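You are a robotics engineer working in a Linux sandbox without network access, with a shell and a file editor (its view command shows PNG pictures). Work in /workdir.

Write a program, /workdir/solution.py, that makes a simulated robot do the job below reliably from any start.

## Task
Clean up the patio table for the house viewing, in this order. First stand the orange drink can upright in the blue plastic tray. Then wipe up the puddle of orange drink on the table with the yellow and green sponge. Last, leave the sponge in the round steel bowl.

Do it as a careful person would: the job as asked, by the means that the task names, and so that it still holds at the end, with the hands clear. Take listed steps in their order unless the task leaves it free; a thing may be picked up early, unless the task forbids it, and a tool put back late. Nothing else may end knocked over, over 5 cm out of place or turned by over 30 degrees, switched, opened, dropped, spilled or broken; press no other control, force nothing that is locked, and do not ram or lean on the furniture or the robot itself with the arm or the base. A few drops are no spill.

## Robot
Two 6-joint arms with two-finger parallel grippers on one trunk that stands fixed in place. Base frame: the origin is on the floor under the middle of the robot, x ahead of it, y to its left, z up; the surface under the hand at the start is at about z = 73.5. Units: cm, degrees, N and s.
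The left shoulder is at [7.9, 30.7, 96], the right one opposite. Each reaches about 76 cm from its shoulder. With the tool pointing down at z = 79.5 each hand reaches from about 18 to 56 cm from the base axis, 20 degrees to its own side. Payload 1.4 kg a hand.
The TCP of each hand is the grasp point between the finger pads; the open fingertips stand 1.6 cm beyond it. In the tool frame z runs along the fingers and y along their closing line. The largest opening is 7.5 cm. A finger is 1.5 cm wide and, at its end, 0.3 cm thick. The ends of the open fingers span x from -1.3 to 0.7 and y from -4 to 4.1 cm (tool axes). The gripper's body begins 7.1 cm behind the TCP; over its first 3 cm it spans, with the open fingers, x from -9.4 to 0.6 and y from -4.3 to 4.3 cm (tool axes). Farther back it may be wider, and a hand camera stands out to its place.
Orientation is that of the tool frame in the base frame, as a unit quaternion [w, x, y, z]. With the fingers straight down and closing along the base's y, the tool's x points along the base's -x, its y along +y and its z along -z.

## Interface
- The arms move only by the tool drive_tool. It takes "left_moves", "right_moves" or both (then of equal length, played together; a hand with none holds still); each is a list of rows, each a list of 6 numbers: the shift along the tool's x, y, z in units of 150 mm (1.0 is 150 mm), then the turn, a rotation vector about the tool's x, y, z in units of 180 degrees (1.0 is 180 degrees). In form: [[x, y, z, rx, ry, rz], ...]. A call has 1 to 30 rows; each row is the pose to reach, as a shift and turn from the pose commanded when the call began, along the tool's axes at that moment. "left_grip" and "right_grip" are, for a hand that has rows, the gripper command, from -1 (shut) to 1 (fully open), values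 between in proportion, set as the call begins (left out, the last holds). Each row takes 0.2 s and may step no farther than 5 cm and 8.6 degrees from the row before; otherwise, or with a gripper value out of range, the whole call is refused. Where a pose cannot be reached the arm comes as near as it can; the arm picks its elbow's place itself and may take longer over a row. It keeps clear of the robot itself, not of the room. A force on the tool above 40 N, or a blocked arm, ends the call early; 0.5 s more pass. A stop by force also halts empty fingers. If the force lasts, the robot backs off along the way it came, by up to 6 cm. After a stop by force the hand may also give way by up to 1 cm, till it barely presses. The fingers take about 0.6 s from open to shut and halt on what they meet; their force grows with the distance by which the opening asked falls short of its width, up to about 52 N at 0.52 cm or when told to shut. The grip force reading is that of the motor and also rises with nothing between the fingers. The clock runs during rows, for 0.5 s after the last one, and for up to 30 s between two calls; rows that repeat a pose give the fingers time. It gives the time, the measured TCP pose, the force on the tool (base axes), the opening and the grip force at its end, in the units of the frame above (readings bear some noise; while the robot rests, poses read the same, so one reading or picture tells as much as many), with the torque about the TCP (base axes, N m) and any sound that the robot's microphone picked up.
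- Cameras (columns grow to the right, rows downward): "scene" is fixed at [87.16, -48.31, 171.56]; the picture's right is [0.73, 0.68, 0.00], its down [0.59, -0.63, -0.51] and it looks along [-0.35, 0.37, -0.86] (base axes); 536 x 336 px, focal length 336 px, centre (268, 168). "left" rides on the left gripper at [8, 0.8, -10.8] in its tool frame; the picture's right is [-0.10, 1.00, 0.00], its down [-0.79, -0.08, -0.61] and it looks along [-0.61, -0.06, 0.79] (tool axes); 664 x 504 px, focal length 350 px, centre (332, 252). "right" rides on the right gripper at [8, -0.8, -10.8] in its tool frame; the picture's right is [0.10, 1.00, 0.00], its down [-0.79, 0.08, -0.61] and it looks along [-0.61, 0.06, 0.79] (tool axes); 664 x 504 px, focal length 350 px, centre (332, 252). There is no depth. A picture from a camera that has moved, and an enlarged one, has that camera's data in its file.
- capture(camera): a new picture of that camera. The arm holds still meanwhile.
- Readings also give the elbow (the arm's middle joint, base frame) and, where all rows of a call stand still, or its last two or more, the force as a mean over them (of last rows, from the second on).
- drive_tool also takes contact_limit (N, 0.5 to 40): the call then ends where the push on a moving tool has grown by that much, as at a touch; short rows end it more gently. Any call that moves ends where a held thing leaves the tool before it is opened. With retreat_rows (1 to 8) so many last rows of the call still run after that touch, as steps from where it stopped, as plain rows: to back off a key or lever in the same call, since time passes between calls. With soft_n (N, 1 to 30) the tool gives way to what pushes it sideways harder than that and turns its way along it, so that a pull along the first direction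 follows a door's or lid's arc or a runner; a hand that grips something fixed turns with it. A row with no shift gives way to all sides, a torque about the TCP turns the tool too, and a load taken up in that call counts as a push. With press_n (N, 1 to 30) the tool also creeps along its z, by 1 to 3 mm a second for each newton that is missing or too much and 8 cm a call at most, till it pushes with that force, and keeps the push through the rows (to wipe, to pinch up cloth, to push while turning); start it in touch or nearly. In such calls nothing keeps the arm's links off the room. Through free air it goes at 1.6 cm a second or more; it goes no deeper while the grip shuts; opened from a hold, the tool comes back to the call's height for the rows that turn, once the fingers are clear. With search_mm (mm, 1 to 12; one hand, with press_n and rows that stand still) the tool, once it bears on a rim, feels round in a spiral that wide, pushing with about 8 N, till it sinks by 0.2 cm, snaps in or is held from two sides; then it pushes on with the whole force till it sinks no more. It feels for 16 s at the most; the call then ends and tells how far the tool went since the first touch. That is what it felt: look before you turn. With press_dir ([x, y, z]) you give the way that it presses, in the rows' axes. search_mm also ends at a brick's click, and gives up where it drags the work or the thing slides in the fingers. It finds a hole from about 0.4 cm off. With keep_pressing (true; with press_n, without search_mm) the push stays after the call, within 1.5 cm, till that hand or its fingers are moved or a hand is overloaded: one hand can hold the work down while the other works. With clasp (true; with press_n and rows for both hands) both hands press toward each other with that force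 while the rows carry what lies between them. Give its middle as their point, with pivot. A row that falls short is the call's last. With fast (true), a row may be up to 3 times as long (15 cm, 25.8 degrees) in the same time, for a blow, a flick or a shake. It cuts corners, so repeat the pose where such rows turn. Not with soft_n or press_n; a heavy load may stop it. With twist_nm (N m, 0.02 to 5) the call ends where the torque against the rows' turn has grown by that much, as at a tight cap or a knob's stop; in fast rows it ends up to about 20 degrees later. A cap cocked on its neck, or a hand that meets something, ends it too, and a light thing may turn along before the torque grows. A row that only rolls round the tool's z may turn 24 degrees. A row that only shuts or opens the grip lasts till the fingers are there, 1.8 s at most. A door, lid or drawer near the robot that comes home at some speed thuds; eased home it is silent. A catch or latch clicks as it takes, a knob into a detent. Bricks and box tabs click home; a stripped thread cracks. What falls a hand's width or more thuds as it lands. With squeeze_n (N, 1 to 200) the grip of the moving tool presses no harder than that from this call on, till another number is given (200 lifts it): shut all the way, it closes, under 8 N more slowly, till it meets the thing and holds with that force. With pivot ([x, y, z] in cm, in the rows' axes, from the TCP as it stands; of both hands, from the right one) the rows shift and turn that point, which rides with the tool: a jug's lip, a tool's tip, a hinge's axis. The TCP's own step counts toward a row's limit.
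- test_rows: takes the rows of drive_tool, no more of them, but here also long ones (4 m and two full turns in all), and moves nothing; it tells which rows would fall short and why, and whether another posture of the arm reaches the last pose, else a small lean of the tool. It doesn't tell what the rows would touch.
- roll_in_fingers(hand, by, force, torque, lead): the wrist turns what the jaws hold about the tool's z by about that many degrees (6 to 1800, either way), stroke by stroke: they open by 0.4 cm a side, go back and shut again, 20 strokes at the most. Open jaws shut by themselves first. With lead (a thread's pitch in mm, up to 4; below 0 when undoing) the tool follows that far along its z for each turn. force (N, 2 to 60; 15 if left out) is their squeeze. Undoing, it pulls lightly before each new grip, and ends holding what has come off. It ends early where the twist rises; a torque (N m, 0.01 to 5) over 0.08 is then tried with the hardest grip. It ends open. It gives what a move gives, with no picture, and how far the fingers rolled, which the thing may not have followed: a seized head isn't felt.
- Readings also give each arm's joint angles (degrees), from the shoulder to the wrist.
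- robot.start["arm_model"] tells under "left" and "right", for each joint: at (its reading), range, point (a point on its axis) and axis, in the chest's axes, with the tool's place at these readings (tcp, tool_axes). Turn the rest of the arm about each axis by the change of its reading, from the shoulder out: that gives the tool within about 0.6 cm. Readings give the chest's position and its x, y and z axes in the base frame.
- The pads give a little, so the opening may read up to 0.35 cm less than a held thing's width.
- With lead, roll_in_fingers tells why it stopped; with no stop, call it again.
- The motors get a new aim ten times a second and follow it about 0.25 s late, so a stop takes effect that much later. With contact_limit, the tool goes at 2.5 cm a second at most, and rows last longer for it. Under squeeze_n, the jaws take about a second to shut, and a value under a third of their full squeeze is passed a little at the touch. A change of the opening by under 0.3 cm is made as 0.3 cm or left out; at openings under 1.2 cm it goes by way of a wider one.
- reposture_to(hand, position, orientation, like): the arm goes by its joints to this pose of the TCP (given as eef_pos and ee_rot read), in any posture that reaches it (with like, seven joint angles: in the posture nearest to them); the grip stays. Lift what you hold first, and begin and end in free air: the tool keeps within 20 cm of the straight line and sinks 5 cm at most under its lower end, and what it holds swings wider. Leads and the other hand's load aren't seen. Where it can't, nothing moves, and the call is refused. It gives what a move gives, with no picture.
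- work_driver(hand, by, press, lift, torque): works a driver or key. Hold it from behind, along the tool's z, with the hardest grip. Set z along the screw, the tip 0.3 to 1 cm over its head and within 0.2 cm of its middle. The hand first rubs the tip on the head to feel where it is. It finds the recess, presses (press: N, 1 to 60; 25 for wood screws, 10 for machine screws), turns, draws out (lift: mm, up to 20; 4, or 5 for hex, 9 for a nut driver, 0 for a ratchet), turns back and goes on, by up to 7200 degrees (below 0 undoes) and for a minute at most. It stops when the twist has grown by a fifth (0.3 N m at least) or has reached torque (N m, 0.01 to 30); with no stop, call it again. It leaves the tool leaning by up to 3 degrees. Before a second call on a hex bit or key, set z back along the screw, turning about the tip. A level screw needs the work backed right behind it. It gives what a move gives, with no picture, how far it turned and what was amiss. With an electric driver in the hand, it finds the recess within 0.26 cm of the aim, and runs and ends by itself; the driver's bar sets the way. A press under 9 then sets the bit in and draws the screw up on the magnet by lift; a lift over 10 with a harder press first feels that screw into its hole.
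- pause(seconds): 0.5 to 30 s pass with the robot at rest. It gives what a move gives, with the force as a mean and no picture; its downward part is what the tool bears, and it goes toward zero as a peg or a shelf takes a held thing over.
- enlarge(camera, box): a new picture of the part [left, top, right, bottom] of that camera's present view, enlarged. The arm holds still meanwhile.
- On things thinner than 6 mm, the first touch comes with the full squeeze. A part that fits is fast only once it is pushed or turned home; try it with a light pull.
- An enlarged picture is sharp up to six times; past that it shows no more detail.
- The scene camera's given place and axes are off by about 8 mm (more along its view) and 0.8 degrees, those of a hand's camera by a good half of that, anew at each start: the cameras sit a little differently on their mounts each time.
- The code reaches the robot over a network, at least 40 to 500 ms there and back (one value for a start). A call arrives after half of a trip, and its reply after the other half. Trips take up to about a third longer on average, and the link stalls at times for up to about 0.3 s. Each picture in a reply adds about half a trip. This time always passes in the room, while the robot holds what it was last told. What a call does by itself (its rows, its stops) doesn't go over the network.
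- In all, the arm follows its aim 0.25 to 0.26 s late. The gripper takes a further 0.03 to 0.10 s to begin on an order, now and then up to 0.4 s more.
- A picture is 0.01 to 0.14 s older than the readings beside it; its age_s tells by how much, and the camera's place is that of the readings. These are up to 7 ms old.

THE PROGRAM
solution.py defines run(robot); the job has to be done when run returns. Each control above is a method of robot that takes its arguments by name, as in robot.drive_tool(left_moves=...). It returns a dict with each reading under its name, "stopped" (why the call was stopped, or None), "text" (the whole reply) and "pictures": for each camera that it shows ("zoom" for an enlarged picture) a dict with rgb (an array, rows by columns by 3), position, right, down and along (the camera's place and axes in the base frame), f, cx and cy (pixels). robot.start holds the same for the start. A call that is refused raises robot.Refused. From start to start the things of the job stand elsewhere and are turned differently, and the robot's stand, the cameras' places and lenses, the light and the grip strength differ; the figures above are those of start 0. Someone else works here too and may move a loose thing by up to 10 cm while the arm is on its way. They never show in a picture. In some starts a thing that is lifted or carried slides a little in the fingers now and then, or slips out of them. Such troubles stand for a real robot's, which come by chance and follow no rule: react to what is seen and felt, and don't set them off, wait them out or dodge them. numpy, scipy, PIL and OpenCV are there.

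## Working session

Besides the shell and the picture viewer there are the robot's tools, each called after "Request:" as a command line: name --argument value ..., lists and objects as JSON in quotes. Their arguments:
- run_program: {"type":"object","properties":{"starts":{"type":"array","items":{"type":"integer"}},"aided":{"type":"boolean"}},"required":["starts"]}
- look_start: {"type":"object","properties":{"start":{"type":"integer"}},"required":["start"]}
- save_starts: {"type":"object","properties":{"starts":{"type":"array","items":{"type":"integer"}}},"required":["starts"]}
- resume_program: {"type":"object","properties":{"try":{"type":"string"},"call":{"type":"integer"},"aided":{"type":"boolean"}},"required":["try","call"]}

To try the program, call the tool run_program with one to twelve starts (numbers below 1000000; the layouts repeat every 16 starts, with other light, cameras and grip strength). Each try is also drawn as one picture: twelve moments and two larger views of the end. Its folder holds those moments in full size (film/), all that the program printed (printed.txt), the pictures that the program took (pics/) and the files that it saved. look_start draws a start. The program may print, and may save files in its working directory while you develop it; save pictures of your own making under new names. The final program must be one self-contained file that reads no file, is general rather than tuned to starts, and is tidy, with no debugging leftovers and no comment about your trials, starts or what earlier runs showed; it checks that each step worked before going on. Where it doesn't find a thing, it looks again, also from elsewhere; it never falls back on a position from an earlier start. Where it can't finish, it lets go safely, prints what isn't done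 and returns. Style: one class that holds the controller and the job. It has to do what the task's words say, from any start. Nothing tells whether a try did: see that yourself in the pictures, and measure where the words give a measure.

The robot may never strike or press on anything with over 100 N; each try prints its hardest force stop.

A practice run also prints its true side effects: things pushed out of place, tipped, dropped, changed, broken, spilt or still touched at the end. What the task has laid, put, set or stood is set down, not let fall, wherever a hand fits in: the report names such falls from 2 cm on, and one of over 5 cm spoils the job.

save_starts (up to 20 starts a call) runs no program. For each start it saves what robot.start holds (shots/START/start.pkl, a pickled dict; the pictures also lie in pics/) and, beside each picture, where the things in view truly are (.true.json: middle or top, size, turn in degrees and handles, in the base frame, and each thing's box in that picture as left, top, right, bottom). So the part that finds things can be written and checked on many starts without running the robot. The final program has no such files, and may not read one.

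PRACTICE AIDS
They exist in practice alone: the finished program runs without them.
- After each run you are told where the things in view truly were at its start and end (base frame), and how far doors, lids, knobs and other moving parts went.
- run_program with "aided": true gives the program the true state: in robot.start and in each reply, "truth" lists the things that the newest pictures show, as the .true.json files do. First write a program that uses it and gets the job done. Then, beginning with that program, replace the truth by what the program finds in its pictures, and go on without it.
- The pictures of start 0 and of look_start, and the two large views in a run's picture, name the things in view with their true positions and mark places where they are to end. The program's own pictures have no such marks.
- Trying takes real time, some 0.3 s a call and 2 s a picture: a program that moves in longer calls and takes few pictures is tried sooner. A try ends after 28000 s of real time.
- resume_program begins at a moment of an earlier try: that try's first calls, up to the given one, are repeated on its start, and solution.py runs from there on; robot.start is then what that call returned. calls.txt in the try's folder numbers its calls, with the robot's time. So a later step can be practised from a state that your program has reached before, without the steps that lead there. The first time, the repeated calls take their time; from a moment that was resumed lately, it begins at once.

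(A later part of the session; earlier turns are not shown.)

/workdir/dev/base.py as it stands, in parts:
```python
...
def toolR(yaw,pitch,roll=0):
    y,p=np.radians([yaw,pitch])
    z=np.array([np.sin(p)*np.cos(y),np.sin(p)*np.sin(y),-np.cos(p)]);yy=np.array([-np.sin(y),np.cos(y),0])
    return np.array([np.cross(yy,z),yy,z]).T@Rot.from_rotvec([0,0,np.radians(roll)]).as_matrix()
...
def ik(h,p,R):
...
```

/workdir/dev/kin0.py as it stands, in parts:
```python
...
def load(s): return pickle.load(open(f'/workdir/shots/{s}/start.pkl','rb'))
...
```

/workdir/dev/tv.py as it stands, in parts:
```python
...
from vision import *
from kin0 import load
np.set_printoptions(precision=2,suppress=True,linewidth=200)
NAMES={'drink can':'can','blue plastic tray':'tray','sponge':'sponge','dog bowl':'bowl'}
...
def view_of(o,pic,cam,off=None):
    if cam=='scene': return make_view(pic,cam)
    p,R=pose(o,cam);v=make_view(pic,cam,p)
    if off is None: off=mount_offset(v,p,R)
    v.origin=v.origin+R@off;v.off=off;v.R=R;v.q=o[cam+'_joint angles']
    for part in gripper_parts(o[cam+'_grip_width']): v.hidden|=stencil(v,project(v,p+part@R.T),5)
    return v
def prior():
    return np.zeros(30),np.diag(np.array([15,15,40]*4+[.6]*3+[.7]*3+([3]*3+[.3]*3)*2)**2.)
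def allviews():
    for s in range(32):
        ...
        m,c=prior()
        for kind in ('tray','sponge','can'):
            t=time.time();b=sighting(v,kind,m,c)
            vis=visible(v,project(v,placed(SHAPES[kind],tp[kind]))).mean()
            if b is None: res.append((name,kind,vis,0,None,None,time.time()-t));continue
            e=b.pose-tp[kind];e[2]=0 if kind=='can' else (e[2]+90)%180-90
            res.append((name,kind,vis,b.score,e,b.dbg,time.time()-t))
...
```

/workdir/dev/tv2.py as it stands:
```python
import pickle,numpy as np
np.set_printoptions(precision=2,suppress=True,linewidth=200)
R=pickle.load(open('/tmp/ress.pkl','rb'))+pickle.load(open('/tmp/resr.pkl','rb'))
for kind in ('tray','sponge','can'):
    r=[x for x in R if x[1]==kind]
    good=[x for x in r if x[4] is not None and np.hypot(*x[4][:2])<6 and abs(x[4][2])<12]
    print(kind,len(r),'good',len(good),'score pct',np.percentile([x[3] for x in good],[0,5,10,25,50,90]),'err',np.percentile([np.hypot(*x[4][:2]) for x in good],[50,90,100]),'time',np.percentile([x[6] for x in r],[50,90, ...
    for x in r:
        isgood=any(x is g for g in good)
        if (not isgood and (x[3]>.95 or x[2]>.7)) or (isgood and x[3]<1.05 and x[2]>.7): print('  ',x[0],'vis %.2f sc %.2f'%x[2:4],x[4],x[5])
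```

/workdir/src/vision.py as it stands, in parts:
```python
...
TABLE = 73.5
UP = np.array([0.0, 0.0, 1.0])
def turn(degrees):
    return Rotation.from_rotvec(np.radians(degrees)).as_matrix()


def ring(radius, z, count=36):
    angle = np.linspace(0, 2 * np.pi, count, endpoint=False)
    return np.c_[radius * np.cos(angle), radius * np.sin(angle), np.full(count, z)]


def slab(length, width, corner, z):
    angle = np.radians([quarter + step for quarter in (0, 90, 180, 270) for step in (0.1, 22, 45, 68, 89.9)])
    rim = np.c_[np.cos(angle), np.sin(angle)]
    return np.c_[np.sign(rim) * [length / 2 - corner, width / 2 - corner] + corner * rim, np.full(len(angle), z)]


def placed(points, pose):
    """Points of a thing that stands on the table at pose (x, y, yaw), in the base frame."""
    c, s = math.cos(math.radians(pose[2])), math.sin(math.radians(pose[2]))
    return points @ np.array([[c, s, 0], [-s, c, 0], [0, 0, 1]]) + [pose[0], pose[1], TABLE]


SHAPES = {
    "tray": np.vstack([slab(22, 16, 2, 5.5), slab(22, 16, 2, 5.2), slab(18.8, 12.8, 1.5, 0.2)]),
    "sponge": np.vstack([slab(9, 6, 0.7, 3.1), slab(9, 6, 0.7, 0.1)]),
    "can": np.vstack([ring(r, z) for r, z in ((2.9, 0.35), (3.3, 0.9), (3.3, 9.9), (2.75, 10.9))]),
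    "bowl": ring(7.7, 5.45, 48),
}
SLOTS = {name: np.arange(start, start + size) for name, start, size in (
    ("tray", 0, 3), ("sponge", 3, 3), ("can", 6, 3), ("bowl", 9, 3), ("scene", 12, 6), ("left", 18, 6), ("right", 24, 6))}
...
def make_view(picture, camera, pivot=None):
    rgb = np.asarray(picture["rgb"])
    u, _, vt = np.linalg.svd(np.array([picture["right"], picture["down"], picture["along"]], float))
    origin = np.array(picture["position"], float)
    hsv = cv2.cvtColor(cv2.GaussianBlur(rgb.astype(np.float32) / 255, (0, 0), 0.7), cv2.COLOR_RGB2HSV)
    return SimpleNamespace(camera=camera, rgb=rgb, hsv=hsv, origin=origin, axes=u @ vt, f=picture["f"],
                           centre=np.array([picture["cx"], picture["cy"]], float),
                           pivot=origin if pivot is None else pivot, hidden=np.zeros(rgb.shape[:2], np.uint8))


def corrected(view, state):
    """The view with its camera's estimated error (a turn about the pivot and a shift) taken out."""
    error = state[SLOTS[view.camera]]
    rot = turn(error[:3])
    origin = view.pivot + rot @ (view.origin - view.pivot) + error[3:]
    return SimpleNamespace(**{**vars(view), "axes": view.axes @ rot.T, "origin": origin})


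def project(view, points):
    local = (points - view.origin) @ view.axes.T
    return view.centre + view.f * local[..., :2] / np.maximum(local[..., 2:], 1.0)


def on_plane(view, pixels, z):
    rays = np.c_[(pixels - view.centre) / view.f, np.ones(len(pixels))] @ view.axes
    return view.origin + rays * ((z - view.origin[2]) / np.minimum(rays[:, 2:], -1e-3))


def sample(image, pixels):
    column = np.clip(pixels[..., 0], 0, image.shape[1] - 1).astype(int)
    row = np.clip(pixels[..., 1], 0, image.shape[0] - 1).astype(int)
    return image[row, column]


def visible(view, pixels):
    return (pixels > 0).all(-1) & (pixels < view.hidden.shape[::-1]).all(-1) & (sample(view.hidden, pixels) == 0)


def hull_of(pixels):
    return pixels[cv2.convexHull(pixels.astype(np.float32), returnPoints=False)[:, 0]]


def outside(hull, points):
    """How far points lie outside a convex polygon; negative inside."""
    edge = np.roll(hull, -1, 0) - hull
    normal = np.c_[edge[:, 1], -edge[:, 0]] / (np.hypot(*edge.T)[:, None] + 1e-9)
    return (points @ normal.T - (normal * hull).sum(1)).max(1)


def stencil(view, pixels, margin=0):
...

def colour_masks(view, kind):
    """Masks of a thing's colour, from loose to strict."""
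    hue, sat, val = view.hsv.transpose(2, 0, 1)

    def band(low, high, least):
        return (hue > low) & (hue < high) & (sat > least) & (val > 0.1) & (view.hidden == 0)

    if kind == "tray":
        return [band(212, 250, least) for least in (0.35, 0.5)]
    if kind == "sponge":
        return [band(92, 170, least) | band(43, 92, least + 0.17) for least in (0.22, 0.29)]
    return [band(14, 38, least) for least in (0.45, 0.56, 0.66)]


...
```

View /tmp/a.png

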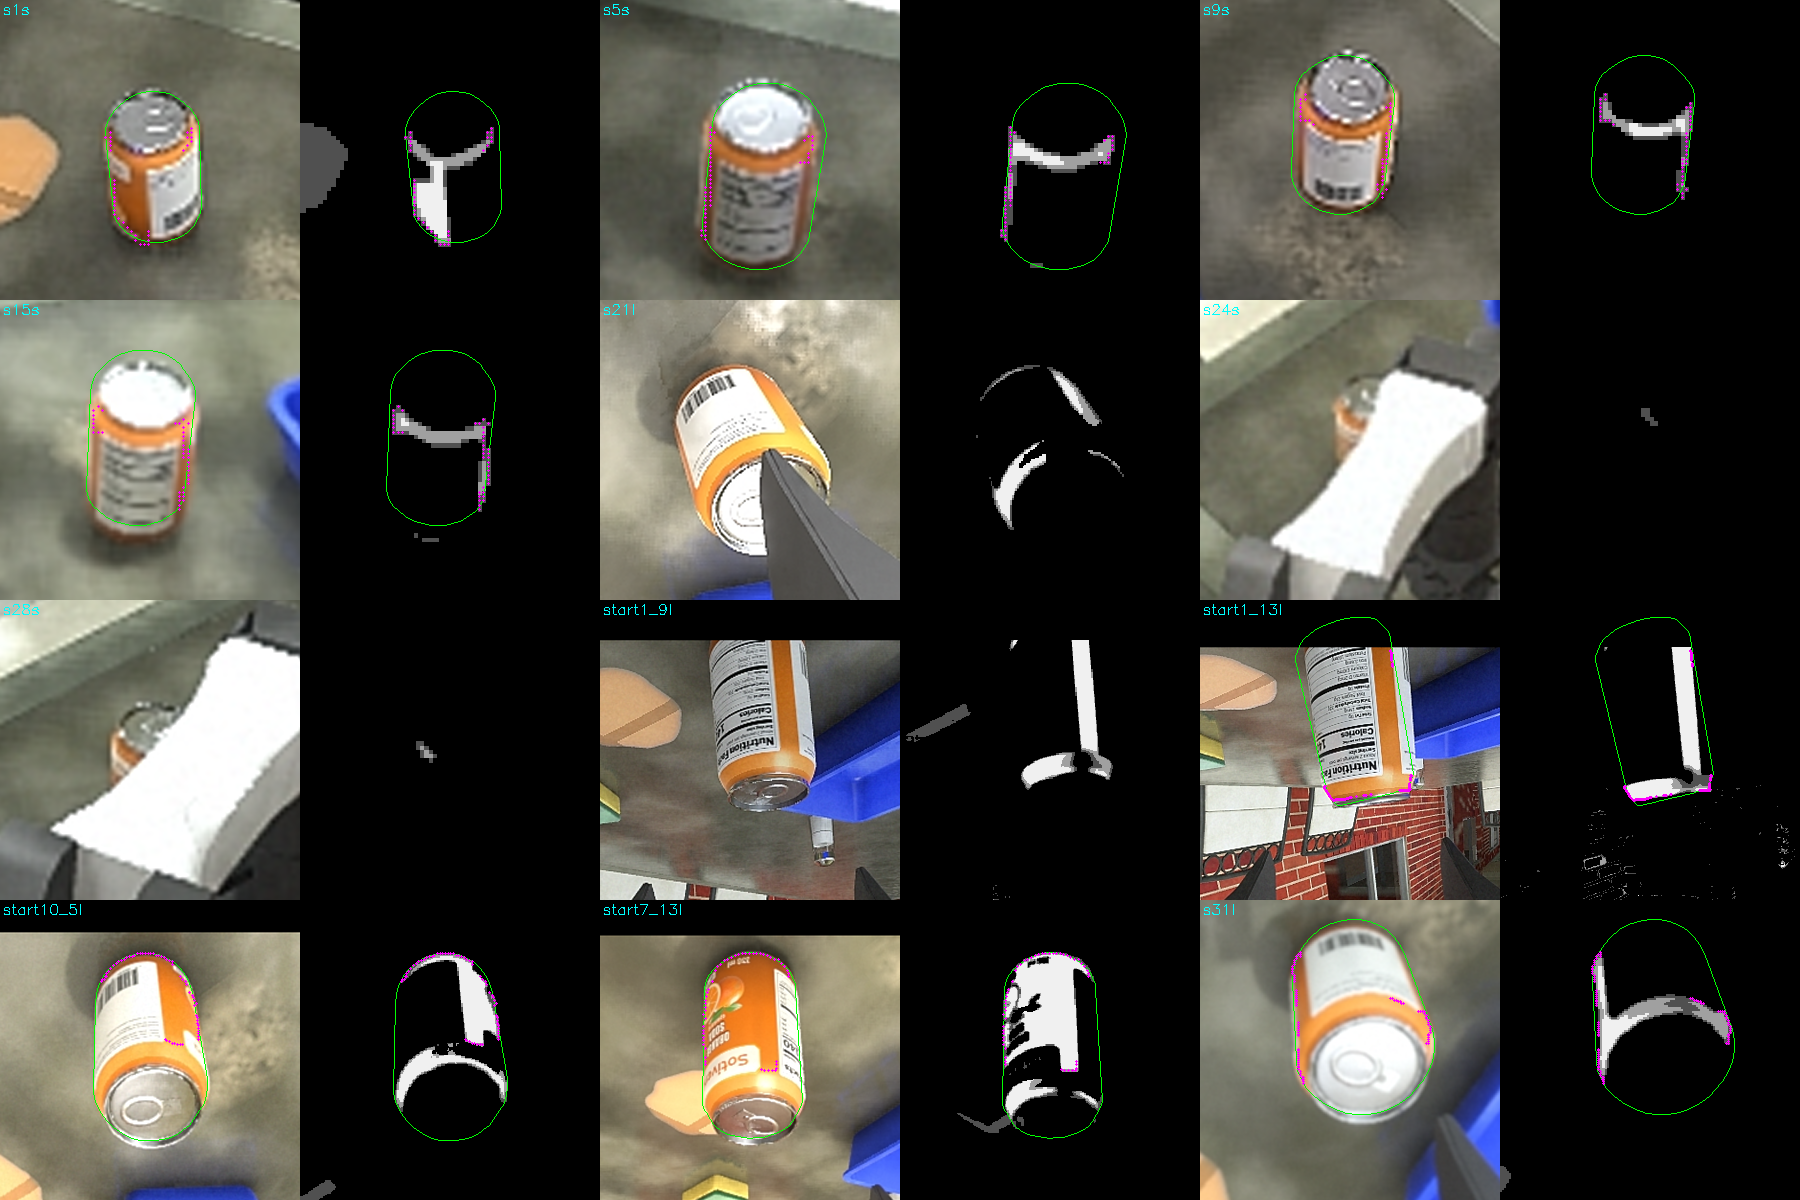

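```bash
cd /workdir; python - <<'E'
import json,glob,pickle,numpy as np
z=set();ch=set()
for s in range(32):
    for f in glob.glob(f'shots/{s}/pics/*.true.json'):
        for t in json.load(open(f))['things']:
            if 'foot_top_z' in t: z.add((t['name'],tuple(t['foot_top_z']),tuple(t.get('size',()))))
    d=pickle.load(open(f'shots/{s}/start.pkl','rb'));ch.add(tuple(np.round(d['chest position'],0)))
print(z,ch)
E
python - <<'E'
import re
s=open('/workdir/src/vision.py').read()
head=s[:s.index('def colour_masks')]
head=head.replace('''SHAPES = {
    "tray": np.vstack([slab(22, 16, 2, 5.5), slab(22, 16, 2, 5.2), slab(18.8, 12.8, 1.5, 0.2)]),
    "sponge": np.vstack([slab(9, 6, 0.7, 3.1), slab(9, 6, 0.7, 0.1)]),
    "can": np.vstack([ring(r, z) for r, z in ((2.9, 0.35), (3.3, 0.9), (3.3, 9.9), (2.75, 10.9))]),
    "bowl": ring(7.7, 5.45, 48),
}''','''def lathed(*profile):
    return np.vstack([ring(radius, z) for radius, z in profile])


# Each thing's convex body, then any inner ring that shows as an edge.
SHAPES = {
    "tray": [np.vstack([slab(22, 16, 2, 5.5), slab(22, 16, 2, 5.2), slab(18.8, 12.8, 1.5, 0.2)])],
    "sponge": [np.vstack([slab(9, 6, 0.7, 3.1), slab(9, 6, 0.7, 0.1)])],
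    "can": [lathed((2.7, 0.1), (3.3, 0.9), (3.3, 9.9), (2.75, 11.45)), lathed((2.75, 11.45), (2.75, 11.1))],
    "bowl": [lathed((9.5, 0.1), (9.1, 2.0), (7.8, 5.5)), lathed((7.6, 5.5))],
}''')
head=head.replace('''    hsv = cv2.cvtColor(cv2.GaussianBlur(rgb.astype(np.float32) / 255, (0, 0), 0.7), cv2.COLOR_RGB2HSV)
    return SimpleNamespace(camera=camera, rgb=rgb, hsv=hsv, origin=origin, axes=u @ vt, f=picture["f"],''','''    smooth = cv2.GaussianBlur(rgb.astype(np.float32) / 255, (0, 0), 0.7)
    return SimpleNamespace(camera=camera, rgb=rgb, hsv=cv2.cvtColor(smooth, cv2.COLOR_RGB2HSV), log=np.log(smooth + 0.04),
                           origin=origin, axes=u @ vt, f=picture["f"],''')
tail='''
def ramp(values, low, high):
    return np.clip((values - low) / (high - low), 0, 1)


def misfit(view, kind, part, points, state):
    """Distances of edge points from the outline of a thing's part, in units of their expected scatter."""
    seen, pose = corrected(view, state), state[SLOTS[kind]]
    scatter = math.hypot(0.7, 0.08 * view.f / np.linalg.norm(seen.origin - [pose[0], pose[1], TABLE + 4]))
    return outside(hull_of(project(seen, placed(SHAPES[kind][part], pose))), points) / scatter


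def adjust(mean, cov, view, edges, start=None, softnesses=(20, 10, 5, 3, 2, 1.5, 1.5, 1.5)):
    """Iterated Kalman update of the things' places and the cameras' errors from edges (kind, part, points)."""
    prior, state = np.linalg.inv(cov), np.array(mean if start is None else start)
    for softness in softnesses:
        info, slope = prior.copy(), prior @ (state - mean)
        for kind, part, points in edges:
            error = misfit(view, kind, part, points, state)
            jacobian = np.zeros((len(error), len(state)))
            for index in (*SLOTS[kind], *SLOTS[view.camera]):
                nudged = state.copy()
                nudged[index] += 0.02
                jacobian[:, index] = (misfit(view, kind, part, points, nudged) - error) / 0.02
            weight = min(0.25, 12 / len(error)) / (1 + (error / softness) ** 2)
            info += jacobian.T @ (jacobian * weight[:, None])
            slope += jacobian.T @ (weight * error)
        state -= np.linalg.solve(info, slope)
    return state, np.linalg.inv(info)


def loosened(mean, cov, kind, pose):
    """The estimate with all knowledge of one thing dropped, starting afresh from pose."""
    mean, cov, slot = mean.copy(), cov.copy(), SLOTS[kind]
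    mean[slot], cov[slot], cov[:, slot] = pose, 0, 0
    cov[slot, slot] = np.array([15, 15, 40]) ** 2
    return mean, cov


def blobs(view, kind):
    """Blobs of a box-like thing's colour and rough size, with the free points of their convex outline."""
    hue, sat, val = view.hsv.transpose(2, 0, 1)
    blind = cv2.dilate(view.hidden, np.ones((5, 5)))
    blind[:3] = blind[-3:] = blind[:, :3] = blind[:, -3:] = 1
    body = SHAPES[kind][0]
    for strict in (0, 1):
        if kind == "tray":
            mask = (hue > 212) & (hue < 250) & (sat > 0.35 + 0.15 * strict)
        else:
            mask = (hue > 43) & (hue < 170) & (sat > np.where(hue > 92, 0.22, 0.39) + 0.07 * strict)
        mask = cv2.morphologyEx((mask & (val > 0.1)) * (1 - view.hidden), cv2.MORPH_CLOSE, np.ones((3, 3)))
        for contour in cv2.findContours(mask, cv2.RETR_EXTERNAL, cv2.CHAIN_APPROX_NONE)[0]:
            if cv2.contourArea(contour) < 40:
                continue
            edge = contour[:, 0] + 0.5
            edge += 0.3 * np.sign(edge - edge.mean(0))
            hull = hull_of(edge)
            middle = on_plane(view, edge.mean(0)[None], TABLE + body[:, 2].mean())[0]
            model = hull_of(project(view, placed(body, [*middle[:2], 0])))
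            points = edge[(outside(hull, edge) > -1.5) & (sample(blind, edge) == 0)]
            if within_room(middle) and 0.2 < area(hull) / (area(model) + 1) < 3 and len(points) >= 15:
                flat = on_plane(view, hull, TABLE + body[:, 2].max())[:, :2].astype(np.float32)
                for yaw in cv2.minAreaRect(flat)[2] + np.arange(0, 180, 45):
                    yield [*middle[:2], yaw], hull, points[::max(1, len(points) // 50)]


def within_room(points):
    return (points[..., 0] > 12) & (points[..., 0] < 105) & (abs(points[..., 1]) < 70)


def area(polygon):
    return cv2.contourArea(polygon.astype(np.float32))


def box_sightings(view, kind, mean, cov):
    for pose, hull, points in blobs(corrected(view, mean), kind):
        edges = [(kind, 0, points)]
        state, spread = adjust(*loosened(mean, cov, kind, pose), view, edges)
        model = project(corrected(view, state), placed(SHAPES[kind][0], state[SLOTS[kind]]))
        expected, covered = stencil(view, model) > view.hidden, stencil(view, hull) > view.hidden
        yield (expected & covered).sum() / max(1, (expected | covered).sum()), state, spread, edges


def likeness(view, kind, feet):
    """How well the picture shows a round thing that stands on each of these points; about 1 for a match."""
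    toward = (view.origin - feet) * [1, 1, 0]
    toward /= np.linalg.norm(toward, axis=1, keepdims=True) + 1e-6

    def spots(radius, angles, heights):
        angle, z = (grid.ravel()[:, None] for grid in np.meshgrid(np.radians(angles), heights))
        around = np.cos(angle) * toward[:, None] + np.sin(angle) * np.cross(UP, toward)[:, None]
        return project(view, feet[:, None] + radius * around + z * UP)

    def mean(values, pixels, unseen):
        return np.where(visible(view, pixels), values, unseen).mean(1)

    def contrast(inner, outer):
        step = np.linalg.norm(sample(view.log, inner) - sample(view.log, outer), axis=2)
        return mean(ramp(step, 0.08, 0.45), outer, 0.35)

    if kind == "can":
        def orange(pixels, unseen):
            hue, sat, val = np.moveaxis(sample(view.hsv, pixels), 2, 0)
            return mean(ramp(sat, 0.3, 0.6) * ramp(hue, 12, 18) * ramp(hue, 52, 44) * (val > 0.12), pixels, unseen)

        sides, heights = (-90, 90), np.linspace(1.5, 9.5, 7)
        shoulder = orange(spots(3.2, np.linspace(-75, 75, 11), [10.1]), 0.3)
        body = orange(spots(3.3, np.linspace(-70, 70, 7), [1.0, 3, 5, 7]), 0.2)
        flanks = orange(spots(4.1, sides, np.linspace(1.5, 11.5, 6)), 0)
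        above = orange(spots(1.6, np.arange(0, 360, 45), [11.7]), 0) * (view.origin[2] > TABLE + 14)
        outline = contrast(spots(2.9, sides, heights), spots(3.9, sides, heights))
        return 0.5 * shoulder + 0.2 * body + 0.45 * outline - 0.5 * flanks - 0.5 * above

    def blueness(pixels):
        colour = sample(view.log, pixels)
        return colour[..., 2] - colour[..., 1]

    circle, front = np.arange(0, 360, 15), np.linspace(-90, 90, 11)
    inside = np.concatenate([spots(3, circle[::4], [5.5]), spots(6, circle[::2], [5.5]), spots(8.6, front, [3.5])], 1)
    around = np.concatenate([spots(11, front, [0]), spots(9.8, front + 180, [5.5])], 1)
    ground = np.percentile(blueness(around), 35, axis=1)[:, None]
    steel = mean(ramp(blueness(inside) - ground, 0, 0.1) * ramp(sample(view.hsv[..., 1], inside), 0.3, 0.2), inside, 0.3)
    rim = contrast(spots(6.9, circle, [5.5]), spots(8.5, circle, [5.5]))
    bare = mean(ramp(blueness(around) - np.median(blueness(inside), axis=1)[:, None], 0, -0.1), around, 0.3)
    return 0.35 * steel + 0.45 * rim + 0.35 * bare


def snapped(view, outline, reach):
    """The strongest colour edges within reach pixels of a convex outline, and the share of it that is in sight."""
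    closed = np.vstack([outline, outline[:1]])
    length = np.r_[0, np.cumsum(np.hypot(*np.diff(closed, axis=0).T))]
    marks = np.linspace(0, length[-1], 60, endpoint=False)
    points = np.c_[np.interp(marks, length, closed[:, 0]), np.interp(marks, length, closed[:, 1])]
    normal = (np.roll(points, -1, 0) - np.roll(points, 1, 0))[:, ::-1] * [1, -1]
    normal /= np.linalg.norm(normal, axis=1, keepdims=True) + 1e-9
    steps = np.arange(-reach - 1, reach + 1.01, 0.5)
    lines = points[:, None] + steps[:, None] * normal[:, None]
    colour = cv2.remap(view.log, (lines - 0.5).astype(np.float32), None, cv2.INTER_LINEAR)
    strength = np.linalg.norm(colour[:, 4:] - colour[:, :-4], axis=2)
    pick = (strength / (strength + 0.25) * (1 - 0.3 * (steps[2:-2] / reach) ** 2)).argmax(1)
    rows = np.arange(len(points))
    return lines[rows, pick + 2][visible(view, lines).all(1) & (strength[rows, pick] > 0.07)]


def round_sightings(view, kind, mean, cov):
    seen, camera = corrected(view, mean), SLOTS[view.camera]
    feet = np.stack(np.meshgrid(np.arange(12, 105.0), np.arange(-70, 70.0), TABLE), -1).reshape(-1, 3)
    feet = feet[visible(seen, project(seen, feet + 5.5 * UP))]
    if not len(feet):
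        return
    lifts = [0] if view.camera == "scene" else [-1.6, -0.8, 0, 0.8, 1.6]
    feet = np.vstack([feet + lift * UP for lift in lifts])
    scores = likeness(seen, kind, feet)
    for _ in range(3):
        foot = feet[scores.argmax()]
        if scores.max() < 0.45:
            return
        scores[np.linalg.norm(feet - foot, axis=1) < 6] = 0
        near = foot + np.stack(np.meshgrid(*[np.linspace(-0.75, 0.75, 7)] * 3), -1).reshape(-1, 3)
        foot = near[likeness(seen, kind, near).argmax()]
        prior, prior_cov = loosened(mean, cov, kind, [*foot[:2], 0])
        state = prior.copy()
        state[camera[5]] -= foot[2] - TABLE
        pixel = view.f / np.linalg.norm(seen.origin - foot - 5 * UP)
        for reach in (0.7, 0.5, 0.3, 0.3):
            edges = []
            for part, shape in enumerate(SHAPES[kind]):
                outline = hull_of(project(corrected(view, state), placed(shape, state[SLOTS[kind]])))
                edges.append((kind, part, snapped(view, outline, max(2, round(reach * pixel)))))
            edges = [edge for edge in edges if len(edge[2]) >= 8]
            state, spread = adjust(prior, prior_cov, view, edges, state, (4, 2, 1.5))
        if edges:
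            foot = np.array([[*state[SLOTS[kind]][:2], TABLE]])
            yield likeness(corrected(view, state), kind, foot)[0], state, spread, edges


def sighting(view, kind, mean, cov):
    """The best match for a thing in a view, with the pose that this view alone gives; None if there is none."""
    best, slot, camera = None, SLOTS[kind], SLOTS[view.camera]
    for match, state, spread, edges in (box_sightings if len(SHAPES[kind]) == 1 else round_sightings)(view, kind, mean, cov):
        agree = (abs(np.concatenate([misfit(view, *edge, state) for edge in edges])) < 1.5).mean()
        strain = (state - mean)[camera] @ np.linalg.solve(cov[np.ix_(camera, camera)], (state - mean)[camera])
        seen = corrected(view, state)
        model = project(seen, placed(SHAPES[kind][0], state[slot]))
        shown = min(1, (stencil(view, model) > view.hidden).sum() / (area(hull_of(model)) + 1))
        score = match + 0.4 * agree - 0.01 * strain
        if best is None or score > best.score:
            best = SimpleNamespace(score=score, pose=state[slot], cov=spread[np.ix_(slot, slot)], edges=edges, shown=shown,
                                   dbg=np.round([match, agree, shown, strain], 2), state=state)
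    return best
'''
open('/workdir/src/vision.py','w').write(head+tail)
E
cat > src/kin.py <<'E'
BASES = {"left": np.array([6.0, 30.0, 96.0]), "right": np.array([6.0, -30.0, 96.0])}
UPPER_ARM, FOREARM, ELBOW_STEP, WRIST_LINK = 26.4, 24.5, 6.0, 7.4
HAND_ROOT = np.array([-4.4, 0.0, -16.63])


def heading(degrees):
    return np.array([math.cos(math.radians(degrees)), math.sin(math.radians(degrees)), 0.0])


def tool_axes(yaw, pitch, roll=0.0):
    """The tool pointing down, tipped outward by pitch toward yaw, then rolled about its fingers."""
    return turn([0, 0, yaw]) @ turn([0, 180 - pitch, 0]) @ turn([0, 0, roll])


def joints(hand, tcp, rot):
    """The six joint angles for a tool pose, and the distance from shoulder to wrist."""
    root = tcp + rot @ HAND_ROOT - BASES[hand]
    swing = math.degrees(math.atan2(root[1], root[0]))
    out, side = heading(swing), heading(swing + 90)
    pitch = math.atan2(rot[:, 2] @ out, -rot[2, 2])
    across, up = root @ out - WRIST_LINK * math.sin(pitch) - 2, root[2] + WRIST_LINK * math.cos(pitch)
    span, lower = math.hypot(across, up), math.hypot(FOREARM, ELBOW_STEP)
    bend = math.acos(np.clip((span ** 2 - UPPER_ARM ** 2 - lower ** 2) / (2 * UPPER_ARM * lower), -1, 1))
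    shoulder = math.atan2(across, up) - math.atan2(lower * math.sin(bend), UPPER_ARM + lower * math.cos(bend))
    elbow = bend + math.atan2(ELBOW_STEP, FOREARM)
    back = -math.cos(pitch) * out - math.sin(pitch) * UP
    roll = math.atan2(np.cross(back, rot[:, 0]) @ rot[:, 2], back @ rot[:, 0])
    sway = math.asin(np.clip(rot[:, 2] @ side, -1, 1))
    return np.r_[swing, np.degrees([shoulder, elbow, math.pi - pitch - shoulder - elbow, sway, roll])], span


def arm_pose(hand, angles):
    """The TCP, the tool's axes, and the places of shoulder, elbow, wrist and hand root for six joint angles."""
    out, side = heading(angles[0]), heading(angles[0] + 90)

    def leaning(degrees):
        return math.sin(math.radians(degrees)) * out + math.cos(math.radians(degrees)) * UP

    upper, lower, link = np.cumsum(angles[1:4])
    shoulder = BASES[hand] + 2 * out
    elbow = shoulder + UPPER_ARM * leaning(upper)
    wrist = elbow + FOREARM * leaning(lower) + ELBOW_STEP * leaning(lower - 90)
    root = wrist + WRIST_LINK * leaning(link)
    rot = np.c_[leaning(link + 90), side, leaning(link)] @ turn([-angles[4], 0, 0]) @ turn([0, 0, angles[5]])
    return root - rot @ HAND_ROOT, rot, np.array([shoulder, elbow, wrist, root])
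E
cat >> dev/tv.py <<'E'
E
python - <<'E'
s=open('/workdir/dev/tv.py').read()
s=s.replace("from kin0 import load","from kin0 import load\nexec(open('/workdir/src/kin.py').read())")
s=s.replace("    if cam=='scene': return make_view(pic,cam)\n","""    if cam=='scene':
        v=make_view(pic,cam)
        for h in ('left','right'):
            p,R=pose(o,h);pts=[BASES[h]-[0,0,14],*arm_pose(h,joints(h,p,R)[0])[2],p+R@[-4,0,-10],p+R@[0,0,-3]]
            ball=np.vstack([np.eye(3),-np.eye(3),np.array(np.meshgrid(*[[-1,1]]*3)).reshape(3,-1).T/3**.5])*5.5
            for a,b in zip(pts,pts[1:]):
                if min((a-v.origin)@v.axes[2],(b-v.origin)@v.axes[2])>7: v.hidden|=stencil(v,project(v,np.vstack([a+ball,b+ball])))
        return v
""")
s=s.replace("for kind in ('tray','sponge','can'):","for kind in sys.argv[2].split(','):").replace("placed(SHAPES[kind],tp","placed(SHAPES[kind][0],tp").replace("if kind=='can' else","if kind in('can','bowl') else")
open('/workdir/dev/tv.py','w').write(s)
s=open('/workdir/dev/tv2.py').read()
s=s.replace("for kind in ('tray','sponge','can'):","for kind in sorted({x[1] for x in R}):").replace('1.05','.95').replace('x[3]>.95','x[3]>.85')
open('/workdir/dev/tv2.py','w').write(s)
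E
python - <<'E'
import sys;sys.path[:0]=['/workdir/src','/workdir/dev']
from tv import *
import base
for s in (0,7):
    d=load(s)
    for h in ('left','right'):
        p,R=pose(d,h);q,D=joints(h,p,R);p2,R2,pts=arm_pose(h,q);print(q,d[h+'_joint angles'],abs(p2-p).max(),abs(R2-R).max(),pts[1],d[h+'_elbow'])
p=np.array([50,10,80.]);R=tool_axes(30,40,20);print(abs(R-base.toolR(30,40,20)).max());q,D=joints('left',p,R);print(q,base.ik('left',p,R),abs(arm_pose('left',q)[1]-R).max(),arm_pose('left',q)[0])
E
(time python dev/tv.py s can,bowl) 2>&1 | tail -5 & (time python dev/tv.py r can,bowl) 2>&1 | tail -5; wait; python dev/tv2.py
```

```text
{('blue plastic tray', (73.5, 79.0), (21.0, 15.0, 5.5)), ('dog bowl', (73.5, 79.0), (19.0, 19.0, 5.5)), ('drink can', (73.5, 85.0), (6.6, 6.6, 11.5))} {(np.float64(-0.0), np.float64(-0.0), np.float64(96.0))}
[20.53  6.22 95.94 77.67  0.79 20.3 ] [-20.5, 6.2, 0.0, 96.0, 77.7, 90.8, -20.4] 1.4210854715202004e-14 7.762887554996212e-16 [ 10.55  31.7  122.24] [10.49, 31.7, 122.19]
[ 7.4   2.1  93.32 84.52  0.45  7.4 ] [7.4, 2.1, 0.0, 93.3, 84.6, 89.5, 7.4] 3.552713678800501e-15 7.193806037964006e-16 [  8.94 -29.62 122.38] [8.99, -29.61, 122.4]
[  3.29 -10.7  111.96  78.95   0.24   3.86] [-3.3, -10.8, 0.0, 112.0, 78.9, 90.3, -3.9] 1.0658141036401503e-14 5.282232984349378e-16 [  3.11  29.83 121.94] [3.1, 29.81, 121.89]
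[-0.24 26.85 93.24 59.9  -0.34 -0.24] [-0.2, 26.8, 0.0, 93.3, 59.8, 90.3, -0.3] 0.0 4.440892098500626e-16 [ 19.92 -30.06 119.55] [19.9, -30.11, 119.59]
2.220446049250313e-16
[-33.24  45.88  86.45  26.98  35.03 -36.65] [-33.24  45.88  86.45  26.98  35.03 -36.65  41.59] 5.551115123125783e-16 [50. 10. 80.]

real	1m2.083s
user	0m55.742s
sys	0m5.105s

real	1m9.759s
user	1m2.097s
sys	0m6.422s
bowl 179 good 101 score pct [0.89 1.04 1.08 1.18 1.26 1.35] err [1.41 3.71 5.29] time [0.26 0.4  0.61]
   s0l vis 0.00 sc 0.93 [28.11  4.18  0.  ] [0.57 0.89 0.94 0.15]
   s1l vis 0.00 sc 0.96 [12.78 36.33  0.  ] [0.63 0.85 0.6  0.95]
   s2r vis 0.35 sc 1.03 [-7.27  4.09  0.  ] [0.66 0.93 0.81 0.33]
   s3l vis 0.00 sc 0.91 [26.89 -1.1   0.  ] [0.57 0.86 0.67 0.23]
   s4l vis 0.00 sc 0.97 [17.38 37.69  0.  ] [0.67 0.77 0.82 0.4 ]
   s9l vis 0.00 sc 0.94 [13.3  43.05  0.  ] [0.61 0.85 0.67 0.76]
   s10l vis 0.00 sc 0.90 [16.07 36.97  0.  ] [0.57 0.87 0.72 1.78]
   s11l vis 0.00 sc 0.94 [17.28 34.3   0.  ] [0.63 0.79 0.86 0.44]
   s13l vis 0.00 sc 0.96 [ 7.12 51.98  0.  ] [0.63 0.85 0.5  1.09]
   s16l vis 0.00 sc 0.95 [28.83  2.52  0.  ] [0.59 0.93 0.91 0.69]
   s17l vis 0.00 sc 0.93 [ 8.89 37.9   0.  ] [0.59 0.87 0.64 0.66]
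   s18l vis 0.47 sc 0.93 [-27.34  10.64   0.  ] [0.59 0.86 0.98 0.49]
   s20l vis 0.00 sc 0.98 [16.7  37.15  0.  ] [0.66 0.84 0.76 0.97]
   s25l vis 0.00 sc 0.90 [11.67 45.03  0.  ] [0.57 0.85 0.56 0.96]
   s26l vis 0.00 sc 0.90 [17.97 36.68  0.  ] [0.59 0.79 0.69 0.78]
   s27l vis 0.00 sc 0.98 [17.34 35.18  0.  ] [0.66 0.81 0.73 0.79]
   s29l vis 0.00 sc 0.88 [ 7.51 47.2   0.  ] [0.51 0.93 0.6  0.2 ]
   start1_0l vis 0.00 sc 0.96 [12.78 36.33  0.  ] [0.63 0.85 0.6  0.95]
   start1_5l vis 0.51 sc 1.00 [25.2  40.68  0.  ] [0.76 0.65 1.   2.1 ]
   start1_9l vis 0.41 sc 1.00 [29.84 37.13  0.  ] [0.69 0.82 1.   1.29]
   start1_13l vis 0.21 sc 1.07 [27.86  7.    0.  ] [0.81 0.72 1.   2.43]
   start1_17l vis 0.00 sc 1.09 [43.85  0.71  0.  ] [0.78 0.79 1.   0.86]
   start1_22r vis 0.01 sc 1.11 [31.03 23.22  0.  ] [0.73 0.98 0.83 1.02]
   start1_26r vis 0.00 sc 1.06 [33.51 31.99  0.  ] [0.7  0.92 1.   0.61]
   start1_30r vis 0.00 sc 1.12 [41.89 61.4   0.  ] [0.81 0.79 1.   0.89]
   start10_0l vis 0.00 sc 0.90 [16.07 36.97  0.  ] [0.57 0.87 0.72 1.78]
   start10_5l vis 0.51 sc 1.03 [30.23 28.9   0.  ] [0.71 0.82 1.   0.15]
   start10_9l vis 0.44 sc 1.10 [33.85 27.1   0.  ] [0.74 0.93 1.   1.25]
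   start10_13l vis 0.21 sc 1.01 [22.89 30.53  0.  ] [0.74 0.85 1.   6.81]
   start10_22r vis 0.00 sc 1.03 [37.32 30.88  0.  ] [0.7  0.86 1.   0.73]
   start10_26r vis 0.00 sc 1.01 [36.13 27.63  0.  ] [0.69 0.85 1.   1.52]
   start10_30r vis 0.00 sc 0.88 [39.41 26.85  0.  ] [0.54 0.85 0.79 0.53]
   start13_0l vis 0.00 sc 0.96 [ 7.12 51.98  0.  ] [0.63 0.85 0.5  1.09]
   start13_5l vis 0.44 sc 1.02 [62.19 74.19  0.  ] [0.71 0.81 0.99 0.81]
   start13_9l vis 0.36 sc 1.04 [16.28 37.55  0.  ] [0.75 0.72 1.   0.02]
   start13_13l vis 0.07 sc 0.99 [26.24 27.67  0.  ] [0.71 0.77 1.   2.37]
   start13_17l vis 0.00 sc 0.94 [ 59.92 -29.9    0.  ] [0.63 0.79 1.   0.23]
   start13_22r vis 0.00 sc 0.97 [27.47 24.42  0.  ] [0.69 0.73 0.76 1.02]
   start13_26r vis 0.00 sc 1.06 [29.77 23.51  0.  ] [0.71 0.9  1.   1.68]
   start13_30r vis 0.00 sc 1.10 [25.38 71.07  0.  ] [0.77 0.84 1.   0.21]
   start13_34r vis 0.00 sc 1.10 [30.89 84.34  0.  ] [0.75 0.89 1.   0.11]
   start13_38r vis 0.00 sc 1.00 [42.51 44.26  0.  ] [0.67 0.86 1.   1.33]
   start2_0r vis 0.35 sc 1.03 [-7.27  4.09  0.  ] [0.66 0.93 0.81 0.33]
   start2_13l vis 1.00 sc 1.06 [16.23 11.13  0.  ] [0.76 0.76 1.   0.83]
   start2_21l vis 0.00 sc 0.97 [40.75  9.2   0.  ] [0.6  0.93 1.   0.1 ]
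   start2_30r vis 0.34 sc 1.02 [6.4  4.42 0.  ] [0.64 0.95 0.37 0.39]
   start2_34r vis 0.24 sc 1.03 [-5.33 29.39  0.  ] [0.68 0.91 1.   0.48]
   start22_13l vis 0.33 sc 1.18 [29.63 13.56  0.  ] [0.83 0.9  1.   0.43]
   start22_17l vis 0.00 sc 1.09 [60.46 70.42  0.  ] [0.79 0.79 1.   1.74]
   start22_21l vis 0.00 sc 1.03 [50.   -2.83  0.  ] [0.69 0.85 1.   0.32]
   start22_30r vis 0.00 sc 0.95 [24.62 32.57  0.  ] [0.58 0.94 0.69 0.73]
   start22_34r vis 0.21 sc 0.99 [44.56 22.89  0.  ] [0.67 0.84 1.   1.09]
   start22_38r vis 0.00 sc 1.05 [30.88 53.7   0.  ] [0.71 0.9  1.   1.49]
   start22_42r vis 0.00 sc 1.05 [34.68 63.82  0.  ] [0.71 0.85 1.   0.22]
   start22_45s vis 0.13 sc 0.94 [-20.64  32.8    0.  ] [0.68 0.7  0.79 2.39]
   start4_0l vis 0.00 sc 0.97 [17.38 37.69  0.  ] [0.67 0.77 0.82 0.4 ]
   start4_5l vis 0.44 sc 1.10 [39.66 30.31  0.  ] [0.74 0.91 0.86 0.62]
   start4_9l vis 0.32 sc 1.08 [29.06 28.32  0.  ] [0.72 0.91 1.   0.4 ]
   start4_13l vis 0.04 sc 1.10 [ 61.26 -37.81   0.  ] [0.82 0.73 1.   0.26]
   start4_17l vis 0.00 sc 0.94 [ 55.44 -15.05   0.  ] [0.66 0.71 1.   0.75]
   start4_25r vis 0.00 sc 0.96 [34.61 20.24  0.  ] [0.69 0.7  0.89 0.81]
   start4_28r vis 0.00 sc 1.07 [45.03 34.24  0.  ] [0.72 0.87 1.   0.23]
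   start4_32r vis 0.00 sc 1.10 [62.32 34.27  0.  ] [0.81 0.75 1.   0.38]
   start7_17l vis 0.00 sc 0.89 [16.26 60.46  0.  ] [0.57 0.83 1.   1.68]
   start7_21l vis 0.00 sc 0.99 [46.73 25.94  0.  ] [0.67 0.85 1.   1.39]
can 179 good 121 score pct [0.85 0.97 1.02 1.1  1.21 1.35] err [2.32 4.43 5.84] time [0.2  0.32 0.43]
   s1r vis 0.71 sc 0.00 None None
   s2s vis 1.00 sc 1.34 [ 5.39 -4.37  0.  ] [0.94 0.99 1.   0.27]
   s5r vis 0.89 sc 1.12 [1.43 6.75 0.  ] [0.75 0.98 0.68 2.15]
   s8s vis 1.00 sc 0.92 [0.9  2.13 0.  ] [0.59 0.89 1.   2.52]
   s17l vis 0.76 sc 0.95 [-3.8   5.68  0.  ] [0.62 0.85 0.77 1.19]
   s25l vis 0.87 sc 1.16 [ 3.97 -4.51  0.  ] [0.78 0.98 0.98 1.09]
   s26r vis 0.86 sc 1.24 [1.81 7.   0.  ] [0.88 0.92 1.   1.1 ]
   s28s vis 0.12 sc 0.89 [ -3.51 -30.71   0.  ] [0.58 0.78 1.   0.16]
   s28l vis 0.46 sc 0.93 [-4.1   5.41  0.  ] [0.58 0.9  0.38 0.17]
   s28r vis 0.99 sc 1.38 [2.13 5.73 0.  ] [1.03 0.89 1.   0.55]
   s30r vis 0.12 sc 0.91 [  6.21 -42.68   0.  ] [0.55 0.89 0.81 0.19]
   start1_0r vis 0.71 sc 0.00 None None
   start1_22r vis 1.00 sc 1.33 [ 8.53 21.54  0.  ] [0.98 0.91 1.   1.81]
   start1_26r vis 1.00 sc 1.18 [5.83 3.42 0.  ] [0.94 0.67 1.   2.82]
   start1_30r vis 0.82 sc 1.32 [31.63 18.24  0.  ] [0.95 0.99 1.   3.2 ]
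   start10_13l vis 1.00 sc 1.17 [ 22.29 -18.95   0.  ] [0.79 0.95 1.   0.24]
   start10_30r vis 0.44 sc 1.16 [57.08 11.19  0.  ] [0.82 0.86 1.   0.62]
   start13_13l vis 0.94 sc 1.25 [ 9.51 -5.18  0.  ] [0.93 0.84 1.   2.38]
   start13_26r vis 1.00 sc 1.36 [1.48 6.28 0.  ] [0.99 0.92 1.   0.15]
   start13_34r vis 0.80 sc 1.12 [40.8  41.05  0.  ] [0.78 0.84 1.   0.14]
   start2_0s vis 1.00 sc 1.34 [ 5.39 -4.37  0.  ] [0.94 0.99 1.   0.27]
   start2_34r vis 1.00 sc 1.38 [ 7.08 14.56  0.  ] [1.11 0.73 1.   2.48]
   start2_37s vis 1.00 sc 1.41 [ 6.2  -4.05  0.  ] [1.02 0.99 1.   0.56]
   start22_13l vis 1.00 sc 0.85 [-0.79  2.81  0.  ] [ 0.89  0.73  0.95 33.75]
   start22_17l vis 0.25 sc 0.89 [ 41.65 -60.29   0.  ] [0.57 0.8  1.   0.64]
   start22_26r vis 0.89 sc 1.20 [3.4  5.12 0.  ] [0.83 0.95 0.96 0.96]
   start22_42r vis 0.76 sc 1.31 [13.67 12.63  0.  ] [0.95 0.95 1.   2.21]
   start4_9l vis 1.00 sc 1.18 [ 16.4  -11.91   0.  ] [0.85 0.88 1.   2.78]
   start4_13l vis 0.99 sc 1.03 [ 41.88 -46.38   0.  ] [0.67 0.92 1.   0.61]
```

```bash
cd /workdir; python - <<'E'
s=open('/workdir/src/vision.py').read()
s=s.replace('''def within_room(points):
    return (points[..., 0] > 12) & (points[..., 0] < 105) & (abs(points[..., 1]) < 70)
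''','''def in_range(view, points):
    """Points before the robot that the view sees steeply enough to measure."""
    steep = view.origin[2] - TABLE > (0.2 if view.camera == "scene" else 0.4) * np.linalg.norm((points - view.origin)[..., :2], axis=-1)
    return steep & (points[..., 0] > 15) & (points[..., 0] < 105) & (abs(points[..., 1]) < 70)
''').replace('within_room(middle)','in_range(view, middle)')
s=s.replace('feet = feet[visible(seen, project(seen, feet + 5.5 * UP))]','feet = feet[in_range(seen, feet) & visible(seen, project(seen, feet + 5.5 * UP))]')
old=s[s.index('def snapped'):s.index('    steps = np.arange(-reach - 1')]
s=s.replace(old,'''def along(outline):
    """Evenly spaced points of a convex outline, and their normals."""
    closed = np.vstack([outline, outline[:1]])
    length = np.r_[0, np.cumsum(np.hypot(*np.diff(closed, axis=0).T))]
    marks = np.linspace(0, length[-1], 60, endpoint=False)
    points = np.c_[np.interp(marks, length, closed[:, 0]), np.interp(marks, length, closed[:, 1])]
    normal = (np.roll(points, -1, 0) - np.roll(points, 1, 0))[:, ::-1] * [1, -1]
    return points, normal / (np.linalg.norm(normal, axis=1, keepdims=True) + 1e-9)


def crispness(view, outline, reach):
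    """The share of an outline along which the picture has an edge that runs the same way."""
    points, normal = along(outline)
    lines = points[:, None] + np.linspace(-reach, reach, 5)[:, None] * normal[:, None]

    def change(direction):
        ahead, behind = (cv2.remap(view.log, (lines - 0.5 + step * direction[:, None]).astype(np.float32), None, cv2.INTER_LINEAR)
                         for step in (1, -1))
        return np.linalg.norm(ahead - behind, axis=2).mean(1)

    across, lengthwise = change(normal), change(normal[:, ::-1] * [1, -1])
    return np.where(visible(view, points), ramp(across / (lengthwise + 0.015), 1.2, 3), 0.4).mean()


def snapped(view, outline, reach):
    """The strongest colour edges within reach pixels of a convex outline."""
    points, normal = along(outline)
''')
s=s.replace('''            yield likeness(corrected(view, state), kind, foot)[0], state, spread, edges''','''            fitted = corrected(view, state)
            crisp = np.mean([crispness(view, hull_of(project(fitted, placed(shape, state[SLOTS[kind]]))), 1 + 0.1 * pixel)
                             for shape in SHAPES[kind]])
            view.dbg = likeness(fitted, kind, foot)[0], crisp
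            yield 0.5 * likeness(fitted, kind, foot)[0] + 0.6 * crisp, state, spread, edges''')
s=s.replace("dbg=np.round([match, agree, shown, strain], 2)","dbg=np.round([match, agree, shown, strain,*getattr(view,'dbg',())], 2)")
open('/workdir/src/vision.py','w').write(s)
s=open('/workdir/dev/tv.py').read()
s=s.replace("tp[kind]))).mean()","tp[kind]))).mean()*in_range(v,np.array([*tp[kind][:2],73.5]))")
open('/workdir/dev/tv.py','w').write(s)
s=open('/workdir/dev/tv2.py').read()
s=s.replace("np.hypot(*x[4][:2])<6","np.hypot(*x[4][:2])<8").replace("    for x in r:\n","    print('  good dbg 5/25/50',np.percentile([x[5] for x in good if x[2]>.7],[5,25,50],axis=0))\n    for x in r:\n")
open('/workdir/dev/tv2.py','w').write(s)
E
(python dev/tv.py s can,bowl) 2>&1 | tail -5 & (python dev/tv.py r can,bowl) 2>&1 | tail -5; wait; python dev/tv2.py
```

```text
bowl 179 good 104 score pct [0.76 0.92 1.01 1.13 1.22 1.31] err [1.48 3.71 7.78] time [0.21 0.29 0.38]
  good dbg 5/25/50 [[0.77 0.72 0.85 0.05 0.79 0.56]
 [0.83 0.87 0.97 0.23 0.88 0.61]
 [0.88 0.93 1.   0.56 0.92 0.7 ]]
   s0l vis 0.00 sc 0.92 [46.13 -9.56  0.  ] [0.62 0.76 0.82 0.17 0.47 0.64]
   s2r vis 0.35 sc 0.95 [-7.27  4.09  0.  ] [0.58 0.93 0.81 0.33 0.66 0.41]
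   s3l vis 0.00 sc 0.87 [26.89 -1.1   0.  ] [0.53 0.86 0.67 0.23 0.57 0.4 ]
   s16l vis 0.00 sc 0.89 [28.83  2.52  0.  ] [0.53 0.93 0.91 0.69 0.59 0.39]
   s16r vis 0.95 sc 0.91 [-0.97  3.01  0.  ] [ 0.76  0.68  1.   12.47  0.83  0.58]
   s18r vis 0.83 sc 1.05 [-7.25  3.71  0.  ] [0.71 0.87 1.   1.48 0.77 0.54]
   start1_9l vis 0.41 sc 0.90 [29.84 37.13  0.  ] [0.59 0.82 1.   1.29 0.69 0.41]
   start1_22r vis 0.01 sc 0.98 [31.03 23.22  0.  ] [0.6  0.98 0.83 1.02 0.73 0.39]
   start1_26r vis 0.00 sc 1.03 [33.51 31.99  0.  ] [0.67 0.92 1.   0.61 0.7  0.53]
   start10_9l vis 0.00 sc 1.02 [33.85 27.1   0.  ] [0.66 0.93 1.   1.25 0.74 0.48]
   start10_22r vis 0.00 sc 0.90 [45.13 73.89  0.  ] [0.59 0.82 1.   1.1  0.71 0.38]
   start10_26r vis 0.00 sc 0.85 [36.13 27.63  0.  ] [0.53 0.85 1.   1.52 0.69 0.31]
   start13_5l vis 0.44 sc 0.94 [62.19 74.19  0.  ] [0.62 0.81 0.99 0.81 0.71 0.45]
   start13_9l vis 0.00 sc 0.95 [26.54 36.13  0.  ] [0.61 0.87 1.   0.79 0.64 0.48]
   start13_26r vis 0.00 sc 0.93 [29.77 23.51  0.  ] [0.59 0.9  1.   1.68 0.71 0.38]
   start13_30r vis 0.00 sc 0.88 [ 8.5  59.89  0.  ] [0.56 0.84 1.   1.07 0.72 0.33]
   start13_38r vis 0.00 sc 0.87 [42.51 44.26  0.  ] [0.54 0.86 1.   1.33 0.67 0.34]
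   start2_0r vis 0.35 sc 0.95 [-7.27  4.09  0.  ] [0.58 0.93 0.81 0.33 0.66 0.41]
   start22_17l vis 0.00 sc 0.93 [60.46 70.42  0.  ] [0.63 0.79 1.   1.74 0.79 0.39]
   start22_30r vis 0.00 sc 0.87 [24.62 32.57  0.  ] [0.51 0.94 0.69 0.73 0.58 0.36]
   start22_38r vis 0.00 sc 0.97 [29.96 39.52  0.  ] [0.63 0.86 1.   0.29 0.62 0.53]
   start4_5l vis 0.44 sc 0.93 [39.66 30.31  0.  ] [0.57 0.91 0.86 0.62 0.74 0.32]
   start4_9l vis 0.32 sc 0.88 [29.06 28.32  0.  ] [0.51 0.91 1.   0.4  0.72 0.26]
   start4_28r vis 0.00 sc 1.01 [44.98 34.    0.  ] [0.67 0.85 1.   0.23 0.72 0.52]
can 179 good 143 score pct [0.66 0.88 0.95 1.06 1.16 1.32] err [2.45 5.82 7.89] time [0.16 0.22 0.3 ]
  good dbg 5/25/50 [[0.64 0.8  0.68 0.24 0.67 0.43]
 [0.75 0.89 0.97 0.56 0.8  0.57]
 [0.81 0.93 1.   1.19 0.88 0.63]]
   s1r vis 0.71 sc 0.00 None None
   s6s vis 0.35 sc 0.90 [ 27.44 -55.13   0.  ] [0.54 0.9  1.   0.31 0.45 0.53]
   s6l vis 0.83 sc 0.92 [3.47 4.7  0.  ] [0.58 0.91 0.71 1.82 0.63 0.44]
   s6r vis 0.12 sc 0.87 [-31.15   5.48   0.  ] [0.47 1.   0.22 0.03 0.41 0.44]
   s7r vis 0.00 sc 0.87 [ 18.57 -67.5    0.  ] [0.5  0.92 0.65 0.11 0.46 0.45]
   s8s vis 1.00 sc 0.92 [0.9  2.13 0.  ] [0.59 0.89 1.   2.52 0.59 0.49]
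   s17l vis 0.76 sc 0.88 [-3.8   5.68  0.  ] [0.55 0.85 0.77 1.19 0.62 0.39]
   s30r vis 0.12 sc 0.86 [  6.21 -42.68   0.  ] [0.51 0.89 0.81 0.19 0.55 0.38]
   start1_0r vis 0.71 sc 0.00 None None
   start1_13l vis 0.97 sc 0.91 [0.7  1.04 0.  ] [ 0.7   0.84  0.86 12.29  0.76  0.54]
   start13_34r vis 0.80 sc 0.68 [1.13 2.98 0.  ] [0.43 0.69 1.   2.82 0.53 0.27]
   start2_34r vis 1.00 sc 0.79 [-3.93 -4.37  0.  ] [0.51 0.77 0.79 3.08 0.56 0.38]
   start22_13l vis 1.00 sc 0.77 [-0.79  2.81  0.  ] [ 0.81  0.73  0.95 33.75  0.89  0.61]
   start22_17l vis 0.25 sc 0.89 [ 32.55 -45.45   0.  ] [0.56 0.84 1.   1.19 0.51 0.52]
   start7_0r vis 0.00 sc 0.87 [ 18.57 -67.5    0.  ] [0.5  0.92 0.65 0.11 0.46 0.45]
```

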